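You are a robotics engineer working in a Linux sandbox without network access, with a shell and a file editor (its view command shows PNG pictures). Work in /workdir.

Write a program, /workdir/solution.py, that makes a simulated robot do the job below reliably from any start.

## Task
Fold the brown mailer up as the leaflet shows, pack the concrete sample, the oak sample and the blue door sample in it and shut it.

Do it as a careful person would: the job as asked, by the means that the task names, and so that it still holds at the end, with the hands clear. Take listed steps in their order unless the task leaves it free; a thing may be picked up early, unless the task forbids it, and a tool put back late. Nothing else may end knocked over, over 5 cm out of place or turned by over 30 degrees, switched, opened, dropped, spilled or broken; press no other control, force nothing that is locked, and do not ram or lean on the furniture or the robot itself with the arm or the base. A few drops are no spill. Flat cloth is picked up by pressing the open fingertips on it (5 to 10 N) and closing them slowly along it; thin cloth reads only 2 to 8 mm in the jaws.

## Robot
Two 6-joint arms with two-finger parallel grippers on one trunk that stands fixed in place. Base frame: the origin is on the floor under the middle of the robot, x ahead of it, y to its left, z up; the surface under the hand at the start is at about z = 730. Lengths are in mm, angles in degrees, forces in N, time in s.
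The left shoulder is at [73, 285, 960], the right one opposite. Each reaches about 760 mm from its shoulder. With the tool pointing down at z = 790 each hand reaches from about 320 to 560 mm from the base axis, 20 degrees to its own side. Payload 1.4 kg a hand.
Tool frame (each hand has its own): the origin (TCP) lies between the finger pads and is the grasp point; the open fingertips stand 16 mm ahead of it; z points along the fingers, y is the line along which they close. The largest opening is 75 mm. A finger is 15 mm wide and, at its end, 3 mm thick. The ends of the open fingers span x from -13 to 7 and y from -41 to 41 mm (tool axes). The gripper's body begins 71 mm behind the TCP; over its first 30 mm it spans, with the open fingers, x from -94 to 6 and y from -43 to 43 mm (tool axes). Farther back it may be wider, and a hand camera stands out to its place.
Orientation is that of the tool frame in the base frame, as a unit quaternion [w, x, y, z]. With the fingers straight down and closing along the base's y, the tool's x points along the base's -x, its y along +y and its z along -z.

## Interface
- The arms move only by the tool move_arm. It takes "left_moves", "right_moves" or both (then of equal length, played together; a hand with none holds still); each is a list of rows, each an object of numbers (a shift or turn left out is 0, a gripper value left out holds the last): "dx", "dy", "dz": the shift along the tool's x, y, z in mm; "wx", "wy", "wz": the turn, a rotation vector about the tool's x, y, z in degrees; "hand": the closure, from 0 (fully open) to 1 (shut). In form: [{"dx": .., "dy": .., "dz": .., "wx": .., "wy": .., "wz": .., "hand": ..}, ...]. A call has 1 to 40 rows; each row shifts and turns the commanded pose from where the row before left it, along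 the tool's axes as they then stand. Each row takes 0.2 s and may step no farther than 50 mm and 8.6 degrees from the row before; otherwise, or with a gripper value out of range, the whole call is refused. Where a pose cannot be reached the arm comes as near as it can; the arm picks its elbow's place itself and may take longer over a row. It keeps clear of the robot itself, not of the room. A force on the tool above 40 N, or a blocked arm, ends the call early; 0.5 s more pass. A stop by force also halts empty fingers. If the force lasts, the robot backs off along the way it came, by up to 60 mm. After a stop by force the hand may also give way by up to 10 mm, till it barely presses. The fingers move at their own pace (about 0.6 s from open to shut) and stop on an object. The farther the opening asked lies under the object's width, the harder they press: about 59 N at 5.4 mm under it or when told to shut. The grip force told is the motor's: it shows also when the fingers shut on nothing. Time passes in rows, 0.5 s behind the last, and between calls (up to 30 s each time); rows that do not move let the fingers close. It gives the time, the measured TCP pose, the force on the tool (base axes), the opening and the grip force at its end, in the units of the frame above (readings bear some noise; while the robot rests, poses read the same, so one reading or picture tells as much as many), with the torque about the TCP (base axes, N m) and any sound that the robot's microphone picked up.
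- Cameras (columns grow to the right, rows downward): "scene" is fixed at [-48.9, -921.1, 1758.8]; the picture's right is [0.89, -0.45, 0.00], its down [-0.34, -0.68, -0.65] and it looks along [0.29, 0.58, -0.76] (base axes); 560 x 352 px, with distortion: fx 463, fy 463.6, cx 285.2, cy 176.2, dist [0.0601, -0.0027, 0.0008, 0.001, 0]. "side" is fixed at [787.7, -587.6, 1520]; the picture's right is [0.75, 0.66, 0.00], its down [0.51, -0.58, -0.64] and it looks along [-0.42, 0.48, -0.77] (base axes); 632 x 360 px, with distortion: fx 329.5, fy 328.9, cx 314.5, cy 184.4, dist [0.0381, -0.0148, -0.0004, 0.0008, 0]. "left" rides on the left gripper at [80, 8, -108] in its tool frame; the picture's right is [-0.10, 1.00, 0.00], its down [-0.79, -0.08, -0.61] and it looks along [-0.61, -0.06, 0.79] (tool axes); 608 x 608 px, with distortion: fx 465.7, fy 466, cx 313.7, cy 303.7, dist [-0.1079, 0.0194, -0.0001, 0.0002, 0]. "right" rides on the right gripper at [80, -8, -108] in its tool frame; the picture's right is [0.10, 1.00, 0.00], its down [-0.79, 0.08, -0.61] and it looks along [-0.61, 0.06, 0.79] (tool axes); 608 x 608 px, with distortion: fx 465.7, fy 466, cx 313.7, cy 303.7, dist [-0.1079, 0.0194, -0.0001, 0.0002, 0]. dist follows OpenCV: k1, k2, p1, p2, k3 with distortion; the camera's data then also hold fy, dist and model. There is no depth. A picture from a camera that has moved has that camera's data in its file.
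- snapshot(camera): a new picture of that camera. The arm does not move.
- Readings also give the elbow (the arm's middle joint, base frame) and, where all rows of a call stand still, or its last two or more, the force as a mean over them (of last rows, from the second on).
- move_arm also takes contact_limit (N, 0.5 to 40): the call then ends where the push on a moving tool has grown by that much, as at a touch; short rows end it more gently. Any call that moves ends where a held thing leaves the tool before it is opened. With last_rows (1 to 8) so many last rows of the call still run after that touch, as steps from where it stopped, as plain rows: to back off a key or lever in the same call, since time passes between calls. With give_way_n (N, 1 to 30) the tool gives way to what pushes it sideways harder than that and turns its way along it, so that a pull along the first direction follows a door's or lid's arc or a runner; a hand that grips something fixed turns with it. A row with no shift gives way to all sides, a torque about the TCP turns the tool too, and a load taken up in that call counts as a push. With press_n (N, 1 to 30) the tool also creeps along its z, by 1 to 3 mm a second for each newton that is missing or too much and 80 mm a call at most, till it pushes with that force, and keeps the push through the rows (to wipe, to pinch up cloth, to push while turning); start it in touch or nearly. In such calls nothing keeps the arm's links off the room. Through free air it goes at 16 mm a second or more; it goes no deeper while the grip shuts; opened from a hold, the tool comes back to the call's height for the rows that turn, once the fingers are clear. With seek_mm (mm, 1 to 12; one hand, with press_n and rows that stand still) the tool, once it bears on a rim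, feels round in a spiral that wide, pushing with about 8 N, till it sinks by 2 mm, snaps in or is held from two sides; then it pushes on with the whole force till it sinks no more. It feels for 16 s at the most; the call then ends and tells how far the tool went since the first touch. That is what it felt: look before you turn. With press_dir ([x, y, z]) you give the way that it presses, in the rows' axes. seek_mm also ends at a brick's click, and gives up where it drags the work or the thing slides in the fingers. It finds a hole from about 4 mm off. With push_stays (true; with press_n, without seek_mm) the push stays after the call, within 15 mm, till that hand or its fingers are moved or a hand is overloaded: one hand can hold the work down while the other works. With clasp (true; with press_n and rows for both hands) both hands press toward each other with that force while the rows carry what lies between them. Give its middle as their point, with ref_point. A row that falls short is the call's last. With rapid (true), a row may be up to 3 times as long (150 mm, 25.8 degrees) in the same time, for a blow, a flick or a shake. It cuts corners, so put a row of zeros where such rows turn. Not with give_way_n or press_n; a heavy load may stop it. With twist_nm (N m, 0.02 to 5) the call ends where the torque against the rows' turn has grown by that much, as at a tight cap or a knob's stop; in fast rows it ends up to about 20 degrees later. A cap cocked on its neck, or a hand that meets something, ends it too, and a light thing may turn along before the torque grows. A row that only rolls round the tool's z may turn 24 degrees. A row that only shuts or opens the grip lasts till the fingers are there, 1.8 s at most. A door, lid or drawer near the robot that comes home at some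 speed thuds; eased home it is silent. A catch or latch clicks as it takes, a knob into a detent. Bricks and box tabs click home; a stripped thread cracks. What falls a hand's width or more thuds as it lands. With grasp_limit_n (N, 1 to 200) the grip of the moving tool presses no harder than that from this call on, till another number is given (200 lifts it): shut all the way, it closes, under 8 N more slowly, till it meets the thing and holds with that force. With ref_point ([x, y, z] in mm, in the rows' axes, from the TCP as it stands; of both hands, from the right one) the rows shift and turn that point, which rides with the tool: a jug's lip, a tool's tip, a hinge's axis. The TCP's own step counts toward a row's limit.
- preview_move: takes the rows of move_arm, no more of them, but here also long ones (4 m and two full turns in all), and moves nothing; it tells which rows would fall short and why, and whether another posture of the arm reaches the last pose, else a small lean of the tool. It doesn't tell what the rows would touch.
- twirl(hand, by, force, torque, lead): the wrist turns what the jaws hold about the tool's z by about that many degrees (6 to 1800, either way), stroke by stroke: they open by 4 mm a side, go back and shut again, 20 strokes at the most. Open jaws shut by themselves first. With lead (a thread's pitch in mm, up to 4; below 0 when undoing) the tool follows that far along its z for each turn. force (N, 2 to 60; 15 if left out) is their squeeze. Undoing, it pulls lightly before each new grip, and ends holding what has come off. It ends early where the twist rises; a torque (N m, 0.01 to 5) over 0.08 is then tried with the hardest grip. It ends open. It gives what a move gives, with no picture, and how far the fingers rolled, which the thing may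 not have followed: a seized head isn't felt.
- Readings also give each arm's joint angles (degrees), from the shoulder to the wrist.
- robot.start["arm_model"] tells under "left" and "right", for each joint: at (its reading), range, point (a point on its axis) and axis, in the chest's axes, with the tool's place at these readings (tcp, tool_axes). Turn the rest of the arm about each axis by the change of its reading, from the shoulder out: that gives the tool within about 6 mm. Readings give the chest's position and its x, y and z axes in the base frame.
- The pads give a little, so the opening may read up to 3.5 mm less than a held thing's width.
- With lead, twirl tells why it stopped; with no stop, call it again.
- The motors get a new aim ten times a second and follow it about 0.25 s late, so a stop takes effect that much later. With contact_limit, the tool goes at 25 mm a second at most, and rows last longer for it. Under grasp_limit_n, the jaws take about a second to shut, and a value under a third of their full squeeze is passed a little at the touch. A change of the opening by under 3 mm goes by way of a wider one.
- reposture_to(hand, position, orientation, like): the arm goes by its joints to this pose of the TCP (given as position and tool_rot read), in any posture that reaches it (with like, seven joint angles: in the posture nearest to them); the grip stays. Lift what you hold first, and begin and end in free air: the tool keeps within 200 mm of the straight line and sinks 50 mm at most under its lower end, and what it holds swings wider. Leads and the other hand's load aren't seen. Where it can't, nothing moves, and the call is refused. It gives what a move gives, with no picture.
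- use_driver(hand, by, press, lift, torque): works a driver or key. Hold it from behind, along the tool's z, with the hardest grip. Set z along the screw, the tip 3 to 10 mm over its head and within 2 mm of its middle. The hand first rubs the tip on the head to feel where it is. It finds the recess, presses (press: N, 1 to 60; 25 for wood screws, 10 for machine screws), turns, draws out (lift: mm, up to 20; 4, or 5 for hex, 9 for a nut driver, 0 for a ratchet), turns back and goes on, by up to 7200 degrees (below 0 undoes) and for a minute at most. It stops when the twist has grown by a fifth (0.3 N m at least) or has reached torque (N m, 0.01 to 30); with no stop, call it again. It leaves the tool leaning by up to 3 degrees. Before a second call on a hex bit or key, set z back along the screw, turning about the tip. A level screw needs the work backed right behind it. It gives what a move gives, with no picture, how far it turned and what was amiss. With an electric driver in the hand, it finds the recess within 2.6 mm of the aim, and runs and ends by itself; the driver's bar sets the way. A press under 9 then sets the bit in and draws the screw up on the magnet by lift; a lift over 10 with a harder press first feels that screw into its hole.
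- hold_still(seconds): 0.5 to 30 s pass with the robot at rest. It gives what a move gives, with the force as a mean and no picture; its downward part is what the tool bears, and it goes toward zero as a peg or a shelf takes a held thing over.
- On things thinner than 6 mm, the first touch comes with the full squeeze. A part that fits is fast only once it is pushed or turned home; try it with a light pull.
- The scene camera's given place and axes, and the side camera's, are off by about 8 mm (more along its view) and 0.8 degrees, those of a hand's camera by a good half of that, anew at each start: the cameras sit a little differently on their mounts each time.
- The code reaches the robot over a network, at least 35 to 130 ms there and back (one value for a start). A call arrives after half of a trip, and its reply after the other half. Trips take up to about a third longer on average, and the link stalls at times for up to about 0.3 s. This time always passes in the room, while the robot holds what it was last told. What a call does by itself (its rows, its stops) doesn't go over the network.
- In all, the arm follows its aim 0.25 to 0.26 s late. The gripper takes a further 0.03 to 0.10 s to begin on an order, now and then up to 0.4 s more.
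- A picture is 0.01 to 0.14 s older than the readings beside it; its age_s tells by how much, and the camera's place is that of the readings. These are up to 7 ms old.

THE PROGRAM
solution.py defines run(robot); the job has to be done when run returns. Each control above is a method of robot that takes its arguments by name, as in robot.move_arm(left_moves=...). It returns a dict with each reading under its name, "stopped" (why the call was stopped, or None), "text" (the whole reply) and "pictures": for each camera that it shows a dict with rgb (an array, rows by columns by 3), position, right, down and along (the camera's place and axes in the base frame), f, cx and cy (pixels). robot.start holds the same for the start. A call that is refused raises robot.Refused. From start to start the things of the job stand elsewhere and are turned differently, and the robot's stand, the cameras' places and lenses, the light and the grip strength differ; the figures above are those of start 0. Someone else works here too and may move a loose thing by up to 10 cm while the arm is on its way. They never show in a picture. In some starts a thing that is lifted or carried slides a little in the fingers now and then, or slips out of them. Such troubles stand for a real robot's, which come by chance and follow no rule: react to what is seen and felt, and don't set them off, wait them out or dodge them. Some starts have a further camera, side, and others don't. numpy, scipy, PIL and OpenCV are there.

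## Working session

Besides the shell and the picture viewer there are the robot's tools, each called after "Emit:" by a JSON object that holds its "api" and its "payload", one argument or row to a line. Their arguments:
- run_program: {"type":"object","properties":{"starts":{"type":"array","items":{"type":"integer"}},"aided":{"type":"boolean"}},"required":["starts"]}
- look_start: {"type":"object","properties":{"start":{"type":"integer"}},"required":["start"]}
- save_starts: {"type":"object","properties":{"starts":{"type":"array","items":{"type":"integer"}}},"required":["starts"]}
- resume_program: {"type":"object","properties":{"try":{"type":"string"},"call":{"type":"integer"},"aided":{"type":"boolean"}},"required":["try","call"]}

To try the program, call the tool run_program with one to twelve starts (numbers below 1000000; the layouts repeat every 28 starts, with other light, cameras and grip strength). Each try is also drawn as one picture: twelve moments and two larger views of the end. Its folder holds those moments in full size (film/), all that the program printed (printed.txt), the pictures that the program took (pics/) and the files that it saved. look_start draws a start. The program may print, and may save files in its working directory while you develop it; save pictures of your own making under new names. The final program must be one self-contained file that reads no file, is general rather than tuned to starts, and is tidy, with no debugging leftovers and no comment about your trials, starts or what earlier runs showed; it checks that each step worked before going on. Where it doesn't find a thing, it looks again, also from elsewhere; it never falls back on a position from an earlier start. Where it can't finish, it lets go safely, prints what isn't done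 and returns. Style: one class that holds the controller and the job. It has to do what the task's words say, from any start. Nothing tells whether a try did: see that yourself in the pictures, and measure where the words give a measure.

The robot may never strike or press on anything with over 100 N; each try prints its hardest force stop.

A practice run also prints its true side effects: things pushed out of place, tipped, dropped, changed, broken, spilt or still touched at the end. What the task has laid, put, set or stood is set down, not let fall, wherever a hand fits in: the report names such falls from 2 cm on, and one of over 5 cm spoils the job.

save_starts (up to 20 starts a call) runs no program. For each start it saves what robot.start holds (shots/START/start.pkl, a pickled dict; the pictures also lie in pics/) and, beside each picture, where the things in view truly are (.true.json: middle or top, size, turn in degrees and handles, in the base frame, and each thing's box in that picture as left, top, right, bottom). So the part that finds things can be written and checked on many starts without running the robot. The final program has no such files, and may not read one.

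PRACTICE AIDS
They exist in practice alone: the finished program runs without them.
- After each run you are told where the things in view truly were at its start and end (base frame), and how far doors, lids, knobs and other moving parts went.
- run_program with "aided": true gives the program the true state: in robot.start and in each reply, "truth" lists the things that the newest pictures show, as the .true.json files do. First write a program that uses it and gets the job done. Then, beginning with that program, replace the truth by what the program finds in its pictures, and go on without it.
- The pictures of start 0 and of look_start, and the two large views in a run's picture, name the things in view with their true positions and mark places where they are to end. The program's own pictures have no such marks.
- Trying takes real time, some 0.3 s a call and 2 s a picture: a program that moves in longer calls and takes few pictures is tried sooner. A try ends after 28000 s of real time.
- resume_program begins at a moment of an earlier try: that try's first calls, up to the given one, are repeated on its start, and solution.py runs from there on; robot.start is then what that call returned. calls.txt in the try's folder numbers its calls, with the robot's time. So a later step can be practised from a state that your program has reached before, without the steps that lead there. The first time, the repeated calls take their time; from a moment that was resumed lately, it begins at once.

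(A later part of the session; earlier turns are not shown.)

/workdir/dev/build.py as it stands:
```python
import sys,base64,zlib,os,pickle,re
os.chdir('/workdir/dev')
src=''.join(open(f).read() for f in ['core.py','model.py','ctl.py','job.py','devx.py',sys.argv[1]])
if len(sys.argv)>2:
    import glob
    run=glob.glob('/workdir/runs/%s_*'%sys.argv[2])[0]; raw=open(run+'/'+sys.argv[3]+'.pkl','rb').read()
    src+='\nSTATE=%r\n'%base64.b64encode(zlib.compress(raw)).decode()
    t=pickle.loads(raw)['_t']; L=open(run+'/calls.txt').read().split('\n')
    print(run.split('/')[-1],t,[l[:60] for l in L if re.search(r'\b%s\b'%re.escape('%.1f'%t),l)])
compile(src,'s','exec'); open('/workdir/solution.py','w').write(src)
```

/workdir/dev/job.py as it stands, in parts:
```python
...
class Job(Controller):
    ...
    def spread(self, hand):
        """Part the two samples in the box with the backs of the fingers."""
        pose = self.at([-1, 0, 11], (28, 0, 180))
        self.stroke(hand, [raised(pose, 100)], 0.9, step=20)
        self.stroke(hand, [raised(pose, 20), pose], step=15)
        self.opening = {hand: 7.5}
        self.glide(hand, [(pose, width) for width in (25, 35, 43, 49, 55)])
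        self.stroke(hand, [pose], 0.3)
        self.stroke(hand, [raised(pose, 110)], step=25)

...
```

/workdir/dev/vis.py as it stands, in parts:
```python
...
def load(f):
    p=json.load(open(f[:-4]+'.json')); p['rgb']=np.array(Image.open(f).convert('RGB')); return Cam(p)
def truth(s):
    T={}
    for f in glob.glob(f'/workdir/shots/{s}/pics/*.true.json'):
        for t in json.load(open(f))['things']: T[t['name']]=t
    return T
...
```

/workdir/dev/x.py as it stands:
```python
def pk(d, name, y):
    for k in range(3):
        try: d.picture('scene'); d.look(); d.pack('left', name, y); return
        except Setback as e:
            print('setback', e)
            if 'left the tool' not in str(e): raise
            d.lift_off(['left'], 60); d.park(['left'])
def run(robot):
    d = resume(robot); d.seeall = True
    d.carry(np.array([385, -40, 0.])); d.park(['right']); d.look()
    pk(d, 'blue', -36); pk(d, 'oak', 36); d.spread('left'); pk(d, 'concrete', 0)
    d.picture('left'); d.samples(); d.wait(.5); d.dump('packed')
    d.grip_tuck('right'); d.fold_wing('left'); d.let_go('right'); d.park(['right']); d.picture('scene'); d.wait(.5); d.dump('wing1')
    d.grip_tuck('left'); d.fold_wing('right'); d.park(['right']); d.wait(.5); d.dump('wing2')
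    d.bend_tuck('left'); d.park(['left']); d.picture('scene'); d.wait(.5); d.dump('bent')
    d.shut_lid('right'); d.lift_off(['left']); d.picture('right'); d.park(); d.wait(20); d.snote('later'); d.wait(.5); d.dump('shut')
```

Emit:
{"api": "resume_program", "payload": {
  "try": "052_start17",
  "call": 388,
  "aided": true
}}

```text
start 17: the program crashed; ended at 798 s after 56 calls; force stops 0; side effects: none; picture: runs/060_start17/film.png
truly, at the start (base frame, mm): brown mailer middle [497.0, -192.0, 731.0], turned 170.0 degrees; concrete sample middle [383.0, 34.0, 738.0], turned -111.0 degrees; brown mailer inside top [496.0, -196.0, 733.0], turned 170.0 degrees; oak sample middle [540.0, 173.0, 738.0], turned -31.0 degrees; blue door sample middle [514.0, 70.0, 738.0], turned 167.0 degrees; soap pump middle [390.0, 425.0, 778.0], turned -90.0 degrees; swivel spout middle [509.0, 387.0, 842.0], turned 50.0 degrees; soap pump flange middle [320.0, 425.0, 760.0], turned -90.0 degrees; spout bush middle [300.0, 325.0, 747.0], turned -90.0 degrees; spout trim ring middle [370.0, 325.0, 736.0], turned -90.0 degrees; soap nozzle middle [461.0, 311.0, 742.0], turned 80.0 degrees; brown mailer right inner wall middle [281.0, -154.0, 731.0], turned to 0.0 degrees (shut 90.0, open 0.0); brown mailer right wall top middle [320.0, -161.0, 731.0], turned to 0.0 degrees (shut 90.0, open 0.0); brown mailer right outer wall middle [359.0, -168.0, 731.0], turned to 0.0 degrees (shut 90.0, open 0.0); brown mailer right front ear middle [388.0, -75.0, 731.0], turned to -0.0 degrees (shut 90.0, open 0.0); brown mailer right back ear middle [355.0, -265.0, 731.0], turned to 0.0 degrees (shut 90.0, open 0.0)
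truly, at the end (base frame, mm): brown mailer middle [386.0, -41.0, 731.0], turned -90.0 degrees; concrete sample middle [381.0, -40.0, 741.0], turned -90.0 degrees; brown mailer inside top [390.0, -41.0, 733.0], turned -90.0 degrees; oak sample middle [382.0, 23.0, 741.0], turned -94.0 degrees; blue door sample middle [383.0, -101.0, 741.0], turned 91.0 degrees; brown mailer lid middle [473.0, -41.0, 860.0], turned to -17.1 degrees (shut 90.0, open 0.0); brown mailer front wall middle [322.0, -41.0, 768.0], turned to 86.4 degrees (shut 90.0, open 0.0); brown mailer left wall top middle [386.0, 59.0, 805.0], turned to 81.6 degrees (shut 90.0, open 0.0); brown mailer back wall middle [450.0, -41.0, 768.0], turned to 86.4 degrees (shut 90.0, open 0.0); brown mailer right wall top middle [386.0, -142.0, 805.0], turned to 83.7 degrees (shut 90.0, open 0.0); brown mailer left inner wall middle [386.0, 55.0, 770.0], turned to 97.7 degrees (shut 90.0, open 0.0); brown mailer right inner wall middle [386.0, -138.0, 769.0], turned to 95.7 degrees (shut 90.0, open 0.0); brown mailer left outer wall middle [386.0, 62.0, 768.0], turned to 89.6 degrees (shut 90.0, open 0.0); brown mailer left front ear middle [350.0, 59.0, 768.0], turned to 89.5 degrees (shut 90.0, open 0.0); brown mailer right outer wall middle [386.0, -145.0, 768.0], turned to 89.6 degrees (shut 90.0, open 0.0); brown mailer right front ear middle [350.0, -141.0, 768.0], turned to 89.5 degrees (shut 90.0, open 0.0)
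truly, parts that move: brown mailer right inner wall turns from 90 (shut) to 0 (open) degrees: 0 at the start, 0 to 95.7 on the way, 95.7 at the end; brown mailer right wall top turns from 90 (shut) to 0 (open) degrees: 0 at the start, 0 to 83.7 on the way, 83.7 at the end; brown mailer right outer wall turns from 90 (shut) to 0 (open) degrees: 0 at the start, 0 to 89.6 on the way, 89.6 at the end; brown mailer right front ear turns from 90 (shut) to 0 (open) degrees: -0 at the start, -0 to 89.5 on the way, 89.5 at the end; brown mailer right back ear turns from 90 (shut) to 0 (open) degrees: 0 at the start, 0 to 0 on the way, 0 at the end; brown mailer right lid wing turns from 90 (shut) to 0 (open) degrees: 0.1 at the start, 0.1 to 0.1 on the way, 0.1 at the end; brown mailer front wall turns from 90 (shut) to 0 (open) degrees: 85.8 at the start, 85.8 to 86.4 on the way, 86.4 at the end; brown mailer lid turns from 90 (shut) to 0 (open) degrees: -16.2 at the start, -17.1 to -16.2 on the way, -17.1 at the end
pinched t720 r(-63 -31 46) e(1 -3 3) F(0 1 2) Lfe=0 back=86 lid=-16 Lbe=90 
carried t725 r(-64 -32 46) e(-0 -4 2) F(-1 -0 1)  
pick [462. 210. 233.] 49
route left 0 0
gripped w46.7 t739 l(81 254 6) e(3 -0 -0) F(1 -1 0) front=0 Rfe=0 Ri=0 Rt=0 Ro=0 lid=0 
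down w46.7 t748 l(1 -36 8) e(2 0 -2) F(-3 3 3) Ri=96 front=86 Ro=90 Rfe=90 Rt=84 lid=-16 
put t750 l(1 -35 115) e(2 1 -4) F(2 -2 -1) Lo=0 Lbe=0 tuck=12 
pick [554. 219.  45.] 53
route left 0 0
gripped w47.1 t759 l(175 263 5) e(5 -0 -1) F(-1 0 1) Rt=0 lid=0 Ri=0 front=0 Ro=0 Rfe=0 tuck=0 Lbe=90 Lo=90 
down w47.1 t767 l(1 36 8) e(2 0 -1) F(-0 -0 6) front=86 Ri=96 Rfe=90 Ro=90 Rt=84 lid=-17 
put t770 l(1 37 116) e(2 1 -4) F(0 -1 -1) Rfe=0 Ro=0 tuck=12 
pick [369. 194.  -7.] 34
gripped w47.4 t783 l(-11 234 5) e(2 -1 -2) F(0 -1 1) lid=0 back=0 Rt=0 tuck=0 Ri=0 
down w47.4 t791 l(1 2 6) e(2 2 -3) F(-2 0 5) back=86 Ri=96 Ro=90 Rfe=90 Rt=84 lid=-17 
put t793 l(3 0 116) e(4 0 -4) F(1 -1 -1)  
oak [-4. 64. 11.] -4 0
blue [ -3. -60.  11.] 1 0
concrete [-5.  1. 11.] 0 0
DUMP packed t795 lid=-17 front=86 Lt=82 back=86 Rt=84 Li=98 Ri=96 Lo=90 Ro=90 Rfe=90 Lbe=90 
SHORT ['right hand out of reach, approached as far as the arm can: row 10 (row 10: the arm would meet the other arm; short by 9.0 mm and 3.0 degrees)']
Traceback (most recent call last):
  File "solution.py", line 1211, in run
    d.grip_tuck('right'); d.fold_wing('left'); d.let_go('right'); d.park(['right']); d.picture('scene'); d.wait(.5); d.dump('wing1')
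    ~~~~~~~~~~~^^^^^^^^^
  File "solution.py", line 1012, in grip_tuck
    self.fly(hand, self.tuck_grip(hand, lid, 26, 55, behind), OPEN)
    ~~~~~~~~^^^^^^^^^^^^^^^^^^^^^^^^^^^^^^^^^^^^^^^^^^^^^^^^^^^^^^^
  File "solution.py", line 640, in fly
    return self.play({hand: self.route(hand, goal, carrying)}, {hand: grip}, carrying)
           ~~~~~~~~~^^^^^^^^^^^^^^^^^^^^^^^^^^^^^^^^^^^^^^^^^^^^^^^^^^^^^^^^^^^^^^^^^^
  File "solution.py", line 436, in play
    raise Setback(stop or "a pose was out of reach")
<run_path>.Setback: stopped in row 10 (left hand): the arm was blocked (arm near the other arm); the commanded pose is now the measured one
```

```bash
cd /workdir/dev && ls ../runs/060_start17/pics | grep -v json | tail -4; grep -n -i "oak \[\|blue \[\|concrete \[\|down\|put" ../runs/053_start17/printed.txt | cut -c1-90
```

```text
491_scene.png
492_scene.png
503_left.png
505_scene.png
6:down w47.1 t746 l(1 -35 8) e(2 1 -2) F(1 -1 4) front=87 Ro=90 Rfe=90 back=86 Rt=84 lid=-
7:put t749 l(1 -34 116) e(2 2 -4) F(0 1 -1) Lo=0 tuck=12 
8:oak [104.7 287.5   8. ] 55 0
9:blue [ -3.9 -35.2  11. ] 0 0
10:concrete [-73.2 230.8   8. ] 3 0
15:down w47.1 t764 l(1 37 8) e(2 1 -1) F(-3 3 4) front=87 back=86 Ri=96 Rfe=90 Ro=90 Rt=84
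16:put t767 l(2 37 116) e(3 1 -3) F(-0 1 -1) Rfe=0 Ro=0 tuck=12 
17:oak [-5.6 37.6 11. ] 0 0
18:blue [ -3.9 -35.2  11. ] 0 0
19:concrete [-73.2 230.8   8. ] 3 0
20:oak [-3.2 64.4 11. ] -4 0
21:blue [ -0.2 -62.   11. ] 5 0
22:concrete [-73.2 230.8   8. ] 3 0
26:down w47.3 t789 l(0 3 6) e(1 3 -3) F(-1 -1 4) Ri=96 Ro=90 Rfe=90 Rbe=90 Rt=84 lid=-18 
27:put t792 l(3 1 116) e(4 1 -4) F(-1 -0 -1)  
28:oak [-3.2 64.4 11. ] -4 0
29:blue [ -0.2 -62.   11. ] 5 0
30:concrete [-6.6  2.9 11. ] 0 0
```

View /workdir/runs/060_start17/pics/503_left.png

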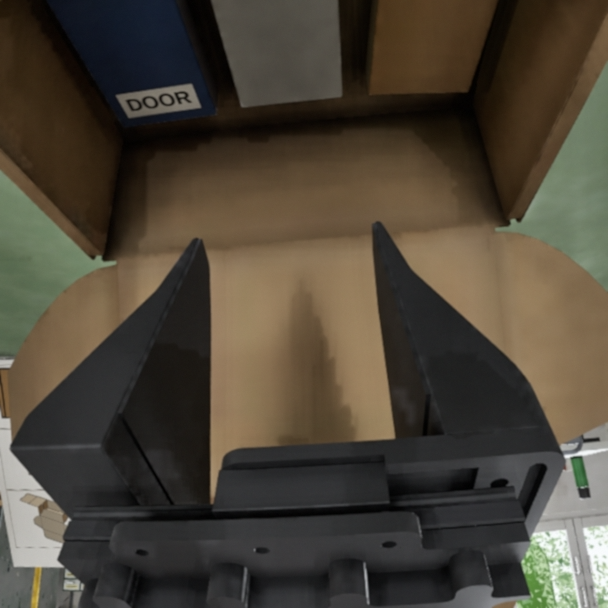

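```bash
cd /workdir/dev && sed -i 's/self.stroke(hand, \[pose\], 0.3)$/self.stroke(hand, [pose], 0.5)/' job.py && sed -i "s/d.picture('left'); d.samples(); d.wait(.5); d.dump('packed')/d.picture('left'); d.samples(); d.park(['left']); d.wait(.5); d.dump('packed')/" x.py && python build.py x.py 052 tray; grep -n "0.5)$" job.py
```

```text
052_start17 713.8 ['388 713.8 s hold_still']
461:        self.stroke(hand, [pose], 0.5)
498:        self.wait(0.5)
```

Emit:
{"api": "resume_program", "payload": {
  "try": "052_start17",
  "call": 388,
  "aided": true
}}

```text
start 17: the program ran to its end; ended at 954 s after 149 calls; force stops 0; side effects: none; picture: runs/061_start17/film.png
truly, at the start (base frame, mm): brown mailer middle [497.0, -192.0, 731.0], turned 170.0 degrees; concrete sample middle [383.0, 34.0, 738.0], turned -111.0 degrees; brown mailer inside top [496.0, -196.0, 733.0], turned 170.0 degrees; oak sample middle [540.0, 173.0, 738.0], turned -31.0 degrees; blue door sample middle [514.0, 70.0, 738.0], turned 167.0 degrees; soap pump middle [390.0, 425.0, 778.0], turned -90.0 degrees; swivel spout middle [509.0, 387.0, 842.0], turned 50.0 degrees; soap pump flange middle [320.0, 425.0, 760.0], turned -90.0 degrees; spout bush middle [300.0, 325.0, 747.0], turned -90.0 degrees; spout trim ring middle [370.0, 325.0, 736.0], turned -90.0 degrees; soap nozzle middle [461.0, 311.0, 742.0], turned 80.0 degrees; brown mailer right inner wall middle [281.0, -154.0, 731.0], turned to 0.0 degrees (shut 90.0, open 0.0); brown mailer right wall top middle [320.0, -161.0, 731.0], turned to 0.0 degrees (shut 90.0, open 0.0); brown mailer right outer wall middle [359.0, -168.0, 731.0], turned to 0.0 degrees (shut 90.0, open 0.0); brown mailer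 right front ear middle [388.0, -75.0, 731.0], turned to -0.0 degrees (shut 90.0, open 0.0); brown mailer right back ear middle [355.0, -265.0, 731.0], turned to 0.0 degrees (shut 90.0, open 0.0)
truly, at the end (base frame, mm): brown mailer middle [410.0, -41.0, 731.0], turned -89.0 degrees; concrete sample middle [404.0, -39.0, 741.0], turned -88.0 degrees; brown mailer inside top [414.0, -41.0, 733.0], turned -89.0 degrees; oak sample middle [401.0, 23.0, 741.0], turned -91.0 degrees; blue door sample middle [406.0, -101.0, 741.0], turned 96.0 degrees; spout bush middle [300.0, 325.0, 747.0], turned -90.0 degrees; swivel spout middle [509.0, 387.0, 842.0], turned 50.0 degrees; soap pump middle [390.0, 425.0, 778.0], turned -90.0 degrees; soap pump flange middle [320.0, 425.0, 760.0], turned -90.0 degrees; spout trim ring middle [370.0, 325.0, 736.0], turned -90.0 degrees; soap nozzle middle [461.0, 311.0, 742.0], turned 80.0 degrees; brown mailer right wall top middle [412.0, -141.0, 805.0], turned to 84.0 degrees (shut 90.0, open 0.0); brown mailer right front ear middle [376.0, -141.0, 768.0], turned to 89.5 degrees (shut 90.0, open 0.0); brown mailer right outer wall middle [412.0, -144.0, 768.0], turned to 89.7 degrees (shut 90.0, open 0.0); brown mailer right lid wing middle [413.0, -132.0, 775.0], turned to 91.4 degrees (shut 90.0, open 0.0); brown mailer right inner wall middle [412.0, -137.0, 769.0], turned to 95.4 degrees (shut 90.0, open 0.0)
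truly, parts that move: brown mailer right inner wall turns from 90 (shut) to 0 (open) degrees: 0 at the start, 0 to 95.7 on the way, 95.4 at the end; brown mailer right wall top turns from 90 (shut) to 0 (open) degrees: 0 at the start, 0 to 84 on the way, 84 at the end; brown mailer right outer wall turns from 90 (shut) to 0 (open) degrees: 0 at the start, 0 to 89.7 on the way, 89.7 at the end; brown mailer right front ear turns from 90 (shut) to 0 (open) degrees: -0 at the start, -0 to 89.5 on the way, 89.5 at the end; brown mailer right back ear turns from 90 (shut) to 0 (open) degrees: 0 at the start, 0 to 89.6 on the way, 89.6 at the end; brown mailer right lid wing turns from 90 (shut) to 0 (open) degrees: 0.1 at the start, 0.1 to 168.4 on the way, 91.4 at the end; brown mailer front wall turns from 90 (shut) to 0 (open) degrees: 85.8 at the start, 85.8 to 86.3 on the way, 86.2 at the end; brown mailer lid turns from 90 (shut) to 0 (open) degrees: -16.2 at the start, -17.4 to 91.2 on the way, 91.2 at the end
ng1 t834 box(10 -1 0) tilt0 Lw=95 Lt=82 tuck=18 lid=-11 Lo=90 Li=98 Lbe=90 back=86 front=86 
round t841 l(92 64 227) e(3 -0 -2) F(-1 0 0) Rt=84 
pinched t843 l(79 64 219) e(2 0 -4) F(-1 2 1) box(13 1 -1) tilt0 tuck=30 lid=-2 
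tuck t845 l(79 64 216) e(2 -0 -6) F(2 0 9) box(12 1 -1) tilt0 tuck=31 
ready t849 r(104 -143 135) e(-1 -3 1) F(4 -2 -0) box(12 1 0) tilt0 tuck=32 lid=-3 Lbe=0 Li=0 Lo=0 front=0 Rbe=90 Ro=90 Ri=96 Rfe=90 
follow 50 t851 r(55 -136 147) e(6 -6 -1) F(5 -1 -1) box(12 1 -1) tilt0 Rw=42 
follow 100 t852 r(35 -98 151) e(0 -6 0) F(3 -2 -0) box(12 1 -1) tilt0 Rw=90 
follow 174 t854 r(69 -51 142) e(-4 -4 0) F(1 -1 0) box(13 1 0) tilt0 Rw=163 Lt=0 front=86 
follow 75 t858 r(37 -115 153) e(-0 -2 2) F(-3 0 -1) box(13 1 0) tilt0 Rw=92 front=0 Lt=82 
wing t860 r(27 -146 211) e(1 -1 -1) F(-0 1 -1) box(13 1 0) tilt0 back=0 Lbe=90 
DUMP wing2 t864 box(13 1 0) tilt0 tuck=32 Lw=95 lid=-3 Lt=82 Rw=92 Lbe=90 Li=98 back=86 Lo=90 Rt=84 front=86 
bent t870 l(86 66 196) e(4 2 5) F(-1 -0 4) box(13 -0 0) tilt0 tuck=93 lid=-13 
forward t875 l(-16 64 184) e(4 0 -7) F(1 1 3) box(10 -0 -1) tilt0 tuck=48 lid=29 Li=97 back=91 
free t880 l(-63 63 253) e(5 -1 -2) F(0 1 -1) box(9 -0 -1) tilt0 lid=10 
route left 0 0
DUMP bent t886 box(9 -0 -1) tilt0 Rw=92 Rt=84 Rfe=90 Lw=95 tuck=48 
route left 0 0
backed t894 l(72 29 19) e(4 1 -3) F(3 -1 -1) Rw=0 Rt=0 Rfe=0 tuck=0 back=91 Lbe=90 Li=97 Lo=90 Lt=82 lid=10 front=86 Rbe=90 Ri=95 Ro=90 
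on t899 r(24 -4 229) e(-1 -4 3) F(0 1 0) Ri=0 Ro=0 tuck=49 Rw=92 
clasp (20, 68) w56 t900 r(10 -3 207) e(2 -3 4) F(1 2 1) tuck=64 lid=19 
clasp (33, 90) w53 t902 r(-8 -4 171) e(3 -4 5) F(1 3 4) tuck=89 lid=31 Rbe=0 Rt=84 
clasp (44, 109) w38 t904 r(-17 -4 142) e(4 -4 6) F(-3 -0 5) box(3 0 0) tilt0 tuck=108 lid=41 
clasp (53, 114) w40 t906 r(-20 -4 124) e(3 -4 3) F(-3 -0 3) box(4 0 0) tilt0 tuck=113 lid=50 
clasp (64, 113) w48 t908 r(-19 -3 106) e(6 -3 3) F(-3 -0 3) box(4 0 1) tilt0 tuck=115 lid=59 
clasp (73, 107) w63 t910 r(-15 -3 98) e(9 -3 6) F(-5 -4 7) box(4 0 1) tilt0 tuck=111 lid=60 
clasp (79, 99) w66 t912 r(-14 -3 92) e(10 -3 6) F(-4 -1 6) box(4 0 1) tilt0 tuck=110 lid=66 Lw=92 Rw=91 
opened t913 r(-22 -1 89) e(11 -1 3) F(-0 -1 4) box(4 0 1) tilt0 lid=72 tuck=101 
down t920 r(-27 -1 73) e(7 -1 -3) F(1 -2 7) box(4 0 1) tilt0 lid=91 tuck=88 
shut t923 r(-33 -4 137) e(0 -4 1) F(-0 0 -2) box(4 0 1) tilt0  
route left 0 0
later t952 box(3 0 1) tilt0 Rt=84 Ro=90 Rw=91 Ri=95 Lt=82 
DUMP shut t954 box(3 0 1) tilt0 Rt=84 Ro=90 Rw=91 Ri=95 Lt=82
```

```bash
cd /workdir/dev && grep -n "^oak\|^blue\|^concrete\|Lw=\|gripped" ../runs/061_start17/printed.txt | cut -c1-120 | head -20; ls ../runs/061_start17/film; ls ../runs/061_start17/pics | grep -v json | tail -4
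```

```text
5:gripped w47.1 t739 l(81 254 6) e(3 0 -1) F(-1 0 0) front=0 Rfe=0 Ri=0 Rt=0 Ro=0 lid=0 
10:gripped w47.1 t759 l(175 263 5) e(4 0 -1) F(-1 0 0) box(2 1 1) tilt0 Rt=0 lid=0 Ri=0 front=0 Ro=0 Rfe=0 tuck=0 Lbe=90
14:gripped w47.7 t784 l(-10 233 5) e(1 -1 -2) F(-2 0 1) lid=0 back=0 Rt=0 tuck=0 Ri=0 
17:oak [-5.9 63.1 11. ] -3 0
18:blue [ -3.1 -61.   11. ] 5 0
19:concrete [-4.   1.1 11. ] 0 0
27:follow 50 t817 l(60 135 143) e(11 5 -5) F(4 0 0) box(9 -1 0) tilt0 Lw=35 
28:follow 100 t818 l(39 97 146) e(3 6 -5) F(-0 2 -0) box(9 -1 0) tilt0 Lw=88 Rbe=0 front=86 
29:follow 174 t820 l(73 49 136) e(0 2 -6) F(-1 1 2) box(10 -1 0) tilt0 Lw=172 
30:follow 75 t824 l(42 113 149) e(4 1 -2) F(-3 0 0) box(11 -1 -1) tilt0 Lw=96 
32:DUMP wing1 t834 box(10 -1 0) tilt0 Lw=95 Lt=82 tuck=18 lid=-11 Lo=90 Li=98 Lbe=90 back=86 front=86 
42:DUMP wing2 t864 box(13 1 0) tilt0 tuck=32 Lw=95 lid=-3 Lt=82 Rw=92 Lbe=90 Li=98 back=86 Lo=90 Rt=84 front=86 
47:DUMP bent t886 box(9 -0 -1) tilt0 Rw=92 Rt=84 Rfe=90 Lw=95 tuck=48 
57:clasp (79, 99) w66 t912 r(-14 -3 92) e(10 -3 6) F(-4 -1 6) box(4 0 1) tilt0 tuck=110 lid=66 Lw=92 Rw=91 
00_713s.png
01_730s.png
02_778s.png
03_804s.png
04_833s.png
05_843s.png
06_875s.png
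07_886s.png
08_903s.png
09_908s.png
10_920s.png
11_954s.png
591_scene.png
593_scene.png
595_right.png
599_scene.png
```

View /workdir/runs/061_start17/film.png

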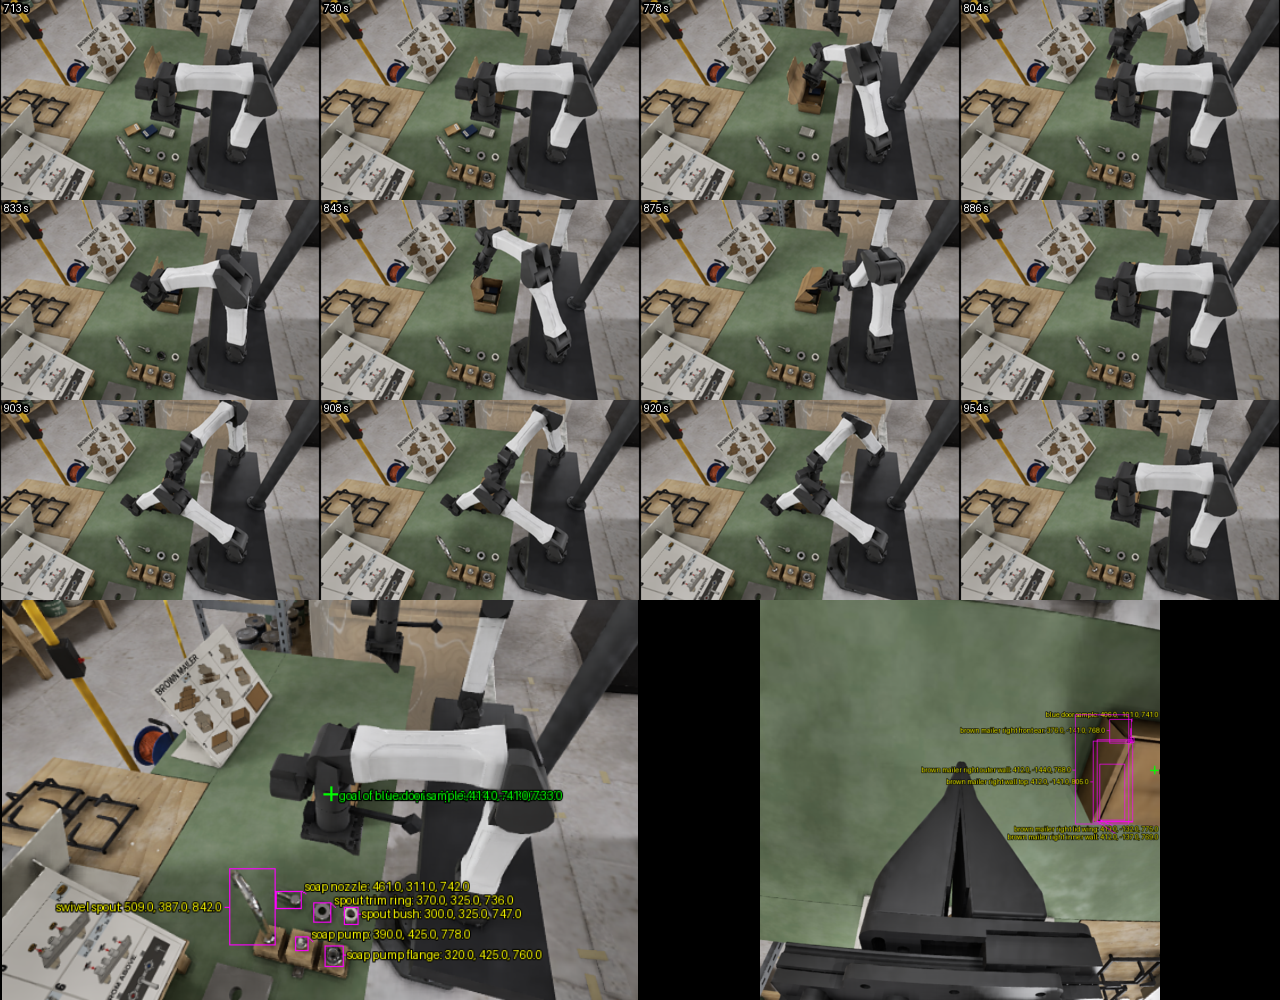

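```bash
cd /workdir/dev && cp job.py job_v1.py && cat lay.py c2.py && python c2.py; ls ../shots | tr '\n' ' '; ls ../shots/0 ../shots/0/pics
```

```text
exec(open('core.py').read()); exec(open('model.py').read())
import pickle,json,sys
from PIL import Image,ImageDraw
def top(cam,x0,x1,y0,y1,res):
    xs=np.arange(x1,x0,-res); ys=np.arange(y1,y0,-res)
    P=np.stack([*np.meshgrid(xs,ys,indexing='ij'),np.full((len(xs),len(ys)),730.)],-1)
    px=project(cam,P).astype(np.float32)
    return cv2.remap(cam['rgb'],px[...,0],px[...,1],cv2.INTER_LINEAR)
ims=[]
x0,x1,y0,y1,res=100,900,-650,450,2.8
for s in map(int,sys.argv[1:]):
    st=pickle.load(open(f'../shots/{s}/start.pkl','rb'))
    im=Image.fromarray(top(make_camera(st['pictures']['scene']),x0,x1,y0,y1,res)); d=ImageDraw.Draw(im)
    f=lambda x,y:((y1-y)/res,(x1-x)/res)
    for x in range(200,901,200): d.line([f(x,y0),f(x,y1)],fill=(255,255,255) if x==400 else (120,120,120))
    for y in range(-600,501,300): d.line([f(x0,y),f(x1,y)],fill=(255,255,255) if y==0 else (120,120,120))
    d.text((3,3),str(s),fill=(255,255,0)); ims.append(im)
w,h=ims[0].size; W=Image.new('RGB',(w*4,h*((len(ims)+3)//4)))
for i,m in enumerate(ims): W.paste(m,(i%4*w,i//4*h))
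W.save('/tmp/m.png')
from vis import *
for s in range(28):
    T=truth(s); o=[]
    for n in ('concrete sample','oak sample','blue door sample'):
        if n not in T: o.append('--'); continue
        t=T[n]; c=np.array(t['centre'][:2]); dl=c-[60,300]; dr=c-[60,-300]; h=t['yaw']+90
        rel=lambda d:(h-np.degrees(np.arctan2(d[1],d[0]))+90)%180-90
        o.append('(%3.0f,%3.0f) L%3.0f/%3.0f R%3.0f'%(*c,np.linalg.norm(dl),rel(dl),np.linalg.norm(dr)))
    oth=[t for n,t in T.items() if 'mailer' not in n and 'sample' not in n]
    print(s,' | '.join(o),' || ',' '.join('%s(%.0f,%.0f)'%(t['name'].split()[-1][:4],*t['centre'][:2]) for t in oth if 'centre' in t and t['centre'][1]<340))
0 (238, 81) L282/ 83 R421 | (533,192) L485/ 42 R682 | (241,-21) L369/ 86 R333  ||  
1 (301,103) L311/ 66 R470 | (421, 29) L451/ 48 R488 | (414,224) L362/-87 R632  ||  
2 (338,134) L324/ 51 R515 | (457,250) L400/ 36 R678 | (453,146) L422/ 54 R594  ||  
3 (453,296) L393/ 89 R714 | (617,293) L557/-85 R814 | (530,110) L507/ 55 R624  ||  
4 (397,180) L358/ 85 R586 | (273,120) L279/-52 R471 | (256,253) L202/ 39 R587  ||  
5 (279,171) L254/-88 R519 | (193,134) L213/-27 R454 | (443,108) L428/  1 R560  ||  
6 (386,170) L351/ 14 R572 | (492,190) L446/ -9 R653 | (433,324) L374/ 39 R727  ||  
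7 (428,236) L374/-54 R650 | (634, 52) L625/-51 R673 | (624,214) L571/-17 R763  ||  
8 (351,  5) L414/ 32 R422 | (605,169) L561/ -1 R719 | (443, 97) L433/ 35 R552  ||  bush(350,325) ring(420,325) nozz(511,311)
9 (411,184) L370/ -5 R598 | (325, 15) L389/-59 R412 | (622, 63) L610/-50 R669  ||  ring(370,325) nozz(461,311)
10 (250,109) L269/-34 R451 | (262,218) L218/-80 R556 | (432,133) L408/-35 R571  ||  
11 (398,241) L343/-55 R638 | (566,195) L517/ 48 R708 | (710,123) L674/-34 R776  ||  bush(350,325)
12 (533, 77) L523/ 14 R605 | (390,101) L385/ 85 R519 | (282,113) L290/ 10 R469  ||  
13 (605,153) L564/ 39 R709 | (341,138) L324/ 45 R520 | (496,288) L436/-87 R732  ||  
14 (257,238) L207/ 82 R573 | (258, 79) L297/-84 R428 | (491,213) L440/ 86 R670  ||  
15 (298,233) L247/ 76 R584 | (405,235) L351/ 58 R637 | (513,235) L458/ -6 R701  ||  
16 (399,152) L370/ -2 R565 | (641, 55) L631/ 19 R681 | (319,-27) L417/-33 R376  ||  nozz(411,311) bush(250,325) ring(320,325)
17 (383, 34) L418/ 18 R465 | (540,173) L497/ 74 R674 | (514, 70) L509/-76 R586  ||  bush(300,325) ring(370,325) nozz(461,311)
18 (437,198) L391/ 84 R625 | (306,191) L269/-83 R549 | (614, 69) L600/ -4 R666  ||  
19 (376,306) L316/-51 R683 | (504,248) L447/ 53 R705 | (634,187) L585/ 39 R753  ||  
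20 (272,  1) L367/ 29 R368 | (385,-35) L467/ -8 R419 | (409,-147) L567/ 23 R381  ||  flan(491,180) bush(407,124) pump(541,131)
21 (354,264) L296/-71 R636 | (621,198) L570/ 68 R750 | (478,176) L436/ 38 R633  ||  
22 (260, 51) L319/ 15 R404 | (255,200) L219/-20 R537 | (487,205) L437/-43 R661  ||  nozz(361,311)
23 (251,102) L275/-73 R445 | (550,175) L506/ 81 R682 | (396, 81) L401/-45 R508  ||  bush(250,275) ring(320,275) nozz(411,261) spou(459,337)
24 (359,166) L328/ 19 R554 | (511,124) L484/ 69 R619 | (333,278) L274/  5 R639  ||  
25 (289,223) L242/-37 R571 | (318, 38) L368/ 13 R425 | (454, 40) L472/ 44 R520  ||  
26 (390,152) L362/ 21 R560 | (463,336) L405/-15 R753 | (572,264) L513/-12 R762  ||  
27 (277,188) L244/ 11 R534 | (433,278) L374/ 32 R688 | (617,131) L582/ 79 R704  ||  
0 1 10 11 12 13 14 15 16 17 18 19 2 20 21 22 23 24 25 26 27 3 4 5 6 7 8 9 ../shots/0:
pics
start.pkl

../shots/0/pics:
000_left.json
000_left.png
000_left.true.json
000_right.json
000_right.png
000_right.true.json
000_scene.json
000_scene.png
000_scene.true.json
000_side.json
000_side.png
000_side.true.json
```

```bash
cd /workdir/dev && python lay.py 0 1 2 3 4 5 6 7 8 9 10 11 12 13 14 15 && cp /tmp/m.png /tmp/m1.png && python lay.py 16 17 18 19 20 21 22 23 24 25 26 27
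```

```text
(no output)
```

View /tmp/m1.png

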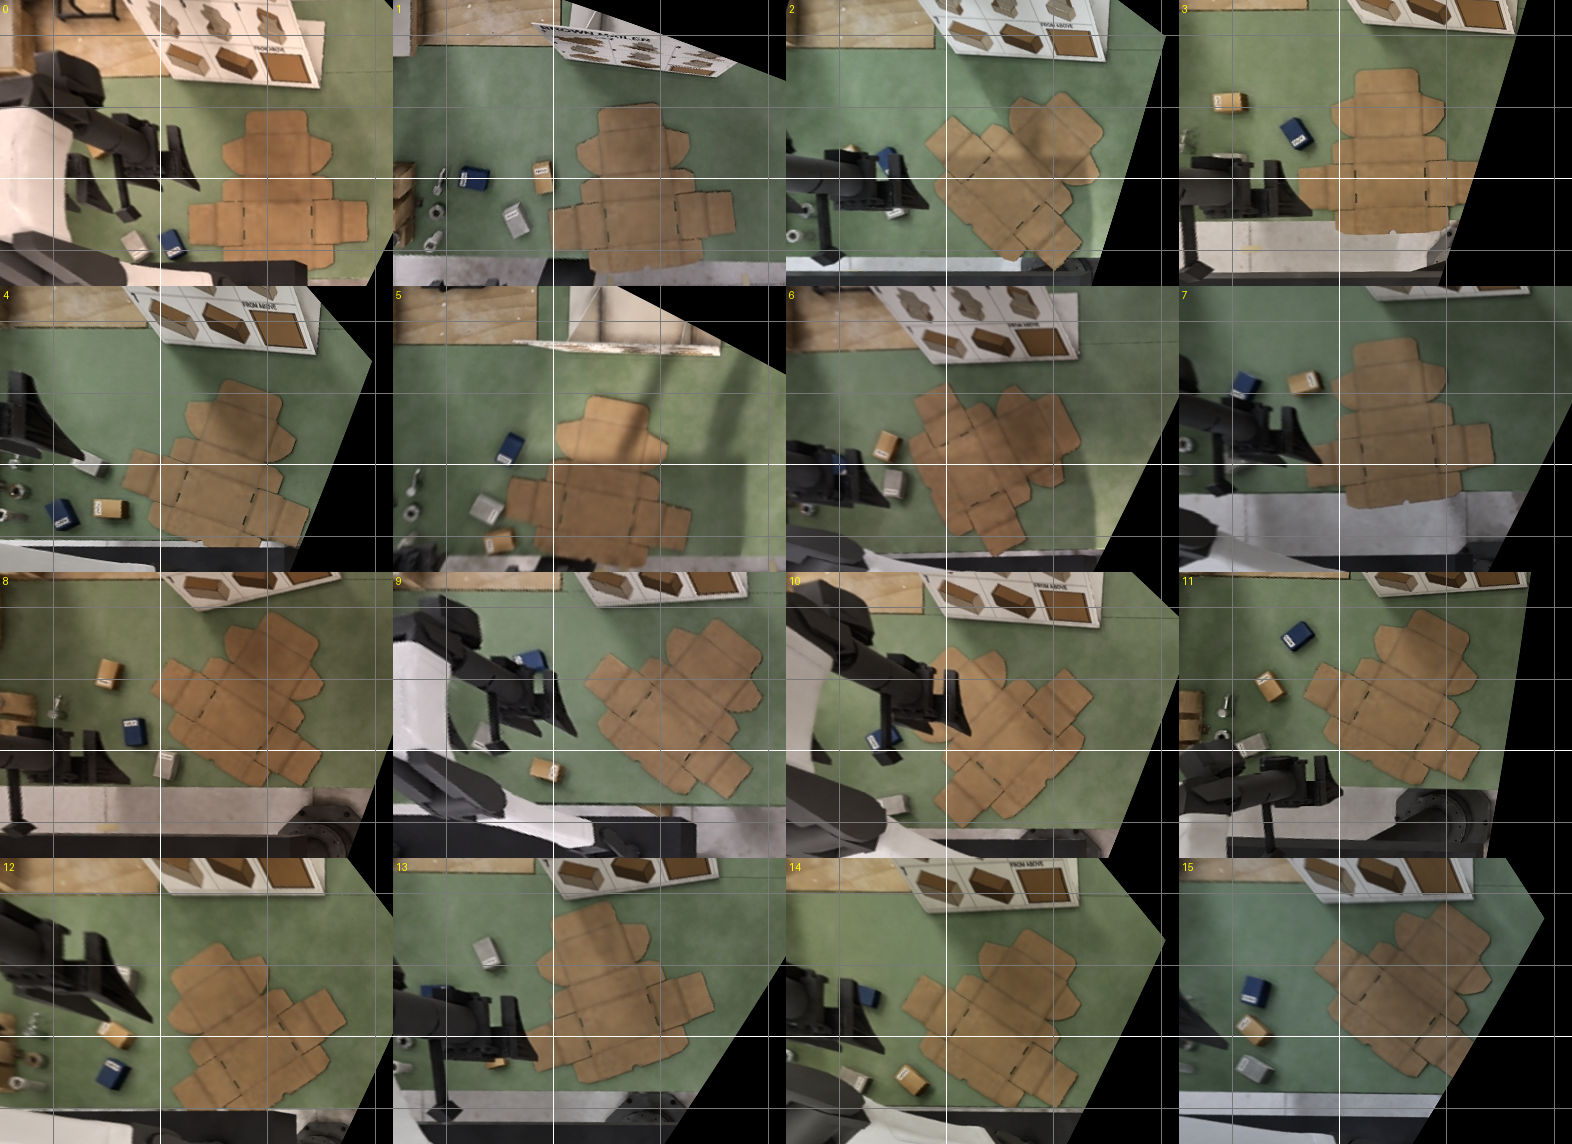

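View /tmp/m.png

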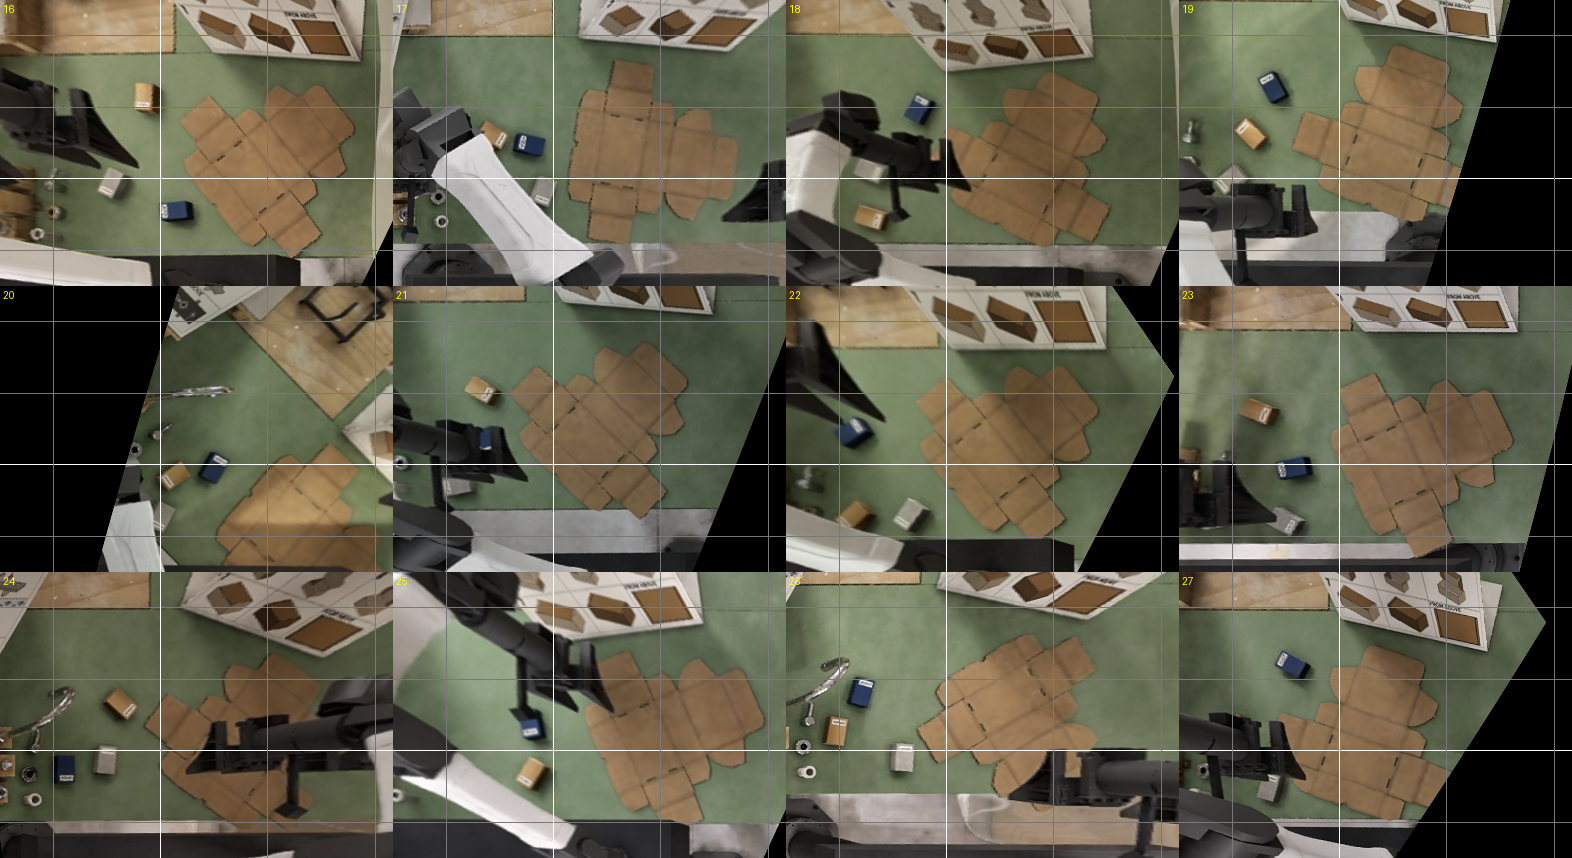

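```bash
cd /workdir/dev && cat > c.py <<'E'
import vis,pickle
exec(open('core.py').read()); exec(open('model.py').read())
np.set_printoptions(suppress=True,linewidth=200,precision=2)
def chroma(rgb):
    f=np.log(rgb.astype(np.float32)+8); return np.stack([f[...,0]-f[...,1],f[...,2]-f[...,1]],-1)
S={k:[] for k in ('mat','card','concrete sample','oak sample','blue door sample')}
for s in range(28):
    st=pickle.load(open(f'../shots/{s}/start.pkl','rb')); T=vis.truth(s)
    print(s,np.round(st['pictures']['scene']['position']),'side' in st['pictures'],[ (n[:6],T[n]['centre'][:2],T[n]['yaw']) for n in T if 'swivel' in n], st['left_position'],st['right_position'])
    for name,p in st['pictures'].items():
        c=chroma(cv2.GaussianBlur(p['rgb'],(0,0),1)); g=(c[...,0]<-0.08)&(c[...,1]<-0.05)&(p['rgb'][...,1]>35)
        if g.sum()<3000: continue
        m=np.median(c[g],0); S['mat'].append([*m,*np.percentile(c[g]-m,[2,98],axis=0).T.ravel()])
        import json
        for t in json.load(open(f'../shots/{s}/pics/000_{name}.true.json'))['things']:
            k={'brown mailer':'card'}.get(t['name'],t['name'])
            if k in S and 'box' in t:
                l,u,r,b=t['box']; cx,cy=(l+r)//2,(u+b)//2; w=max((r-l)//6,1);h=max((b-u)//6,1)
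                if r-l<12 or b-u<10: continue
                v=c[max(cy-h,0):cy+h+1,max(cx-w,0):cx+w+1].reshape(-1,2)
                if len(v): S[k].append([*np.median(v,0),*(np.median(v,0)-m),np.median(p['rgb'][max(cy-h,0):cy+h+1,max(cx-w,0):cx+w+1,1])/np.median(p['rgb'][g][:,1])])
for k,v in S.items(): print(k,len(v)); print(np.percentile(v,[3,15,50,85,97],axis=0).T)
E
python c.py
```

```text
0 [ -49. -921. 1759.] True [] [274.2, -0.1, 943.0] [286.8, -270.0, 1013.2]
1 [1002. -277. 1544.] True [] [325.7, 75.9, 942.9] [307.9, -246.3, 994.2]
2 [ 295. -720. 1528.] True [] [310.9, 121.1, 969.5] [318.8, -101.5, 943.1]
3 [ 321. -767. 1512.] True [] [332.9, 211.5, 986.9] [313.8, -114.8, 962.3]
4 [ 125. -789. 1404.] True [] [307.1, 130.3, 1005.5] [315.8, -107.9, 981.2]
5 [1222. -503. 1746.] True [] [357.7, 166.8, 941.8] [315.3, -110.6, 942.0]
6 [  92. -886. 1689.] True [('swivel', [459.0, 487.0], 50.0)] [340.1, 203.6, 942.7] [266.6, -58.1, 1004.7]
7 [  159. -1073.  1739.] True [] [306.9, 133.3, 992.9] [365.9, -149.6, 941.6]
8 [  263. -1074.  1734.] True [('swivel', [559.0, 387.0], 50.0)] [275.5, 439.6, 962.0] [293.0, -159.6, 1013.0]
9 [ -197. -1206.  2034.] True [] [272.8, 24.3, 976.1] [292.9, -264.5, 1024.5]
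10 [ 178. -706. 1564.] True [] [324.6, 80.6, 942.9] [387.7, -199.4, 943.0]
11 [ 483. -691. 1674.] True [('swivel', [559.0, 387.0], 50.0)] [253.1, 467.4, 1013.9] [313.4, -116.5, 943.1]
12 [  87. -877. 1351.] True [] [270.8, 38.7, 975.0] [323.9, -226.5, 942.7]
13 [ 246. -630. 1588.] True [('swivel', [509.0, 437.0], 50.0)] [368.7, 144.1, 941.7] [304.0, -137.8, 1013.9]
14 [  93. -654. 1527.] True [] [290.4, 164.4, 1022.6] [263.3, -70.8, 1007.8]
15 [ 122. -763. 1364.] True [('swivel', [509.0, 487.0], 50.0)] [245.0, 479.9, 1026.1] [264.6, -71.1, 1006.2]
16 [  -16. -1162.  1560.] True [] [319.3, 96.2, 942.8] [314.1, -238.4, 992.9]
17 [ 257.  664. 1595.] True [('swivel', [509.0, 387.0], 50.0)] [349.3, 496.1, 942.9] [295.3, -154.6, 1020.1]
18 [   50. -1199.  2006.] True [('swivel', [509.0, 487.0], 50.0)] [270.7, 446.9, 1016.1] [335.8, -207.6, 942.9]
19 [ 343. -584. 1638.] True [] [280.5, 180.9, 1026.6] [267.6, -55.7, 973.5]
20 [ 508.  573. 1582.] True [] [404.2, 370.1, 939.1] [365.0, -380.5, 942.9]
21 [ 152. -953. 1768.] True [('swivel', [559.0, 487.0], 50.0)] [297.6, 557.1, 943.9] [328.1, -67.3, 942.9]
22 [  38. -854. 1348.] True [] [313.9, 112.7, 942.7] [366.7, -146.4, 943.0]
23 [ 330. -862. 1532.] True [('swivel', [459.0, 337.0], 50.0)] [259.0, 84.4, 991.5] [283.3, -176.3, 1025.7]
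24 [ 254. 1010. 1677.] True [] [313.9, 112.8, 942.0] [316.0, -109.0, 942.1]
25 [  -51. -1088.  1701.] True [] [270.7, 44.5, 988.8] [385.4, -323.7, 942.7]
26 [ 338. 1025. 1615.] True [] [300.2, 145.5, 993.4] [262.9, -77.2, 997.1]
27 [ 164. -613. 1545.] True [('swivel', [459.0, 437.0], 50.0)] [365.2, 260.0, 970.0] [270.1, -40.4, 941.8]
mat 101
[[-0.18 -0.14 -0.11 -0.09 -0.09]
 [-0.34 -0.3  -0.24 -0.19 -0.16]
 [-0.05 -0.03 -0.03 -0.02 -0.02]
 [ 0.01  0.01  0.02  0.04  0.06]
 [-0.07 -0.06 -0.05 -0.04 -0.03]
 [ 0.03  0.04  0.05  0.06  0.12]]
card 95
[[ 0.14  0.18  0.21  0.24  0.26]
 [-0.4  -0.37 -0.31 -0.27 -0.24]
 [ 0.3   0.31  0.32  0.34  0.35]
 [-0.11 -0.09 -0.08 -0.06 -0.03]
 [ 0.8   0.88  0.99  1.11  1.19]]
concrete sample 75
[[-0.04  0.    0.04  0.07  0.08]
 [-0.14 -0.11 -0.05 -0.02  0.02]
 [ 0.13  0.13  0.14  0.16  0.17]
 [ 0.16  0.16  0.18  0.21  0.23]
 [ 0.61  1.17  1.3   1.49  1.74]]
oak sample 76
[[ 0.06  0.14  0.2   0.24  0.25]
 [-0.44 -0.4  -0.32 -0.24 -0.16]
 [ 0.22  0.26  0.3   0.33  0.35]
 [-0.15 -0.12 -0.08  0.    0.09]
 [ 0.97  1.17  1.35  1.48  1.68]]
blue door sample 83
[[-0.32 -0.27 -0.2  -0.1   0.01]
 [ 0.    0.21  0.32  0.39  0.44]
 [-0.18 -0.15 -0.1  -0.    0.12]
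 [ 0.25  0.45  0.58  0.64  0.67]
 [ 0.18  0.43  0.53  0.73  1.09]]
```

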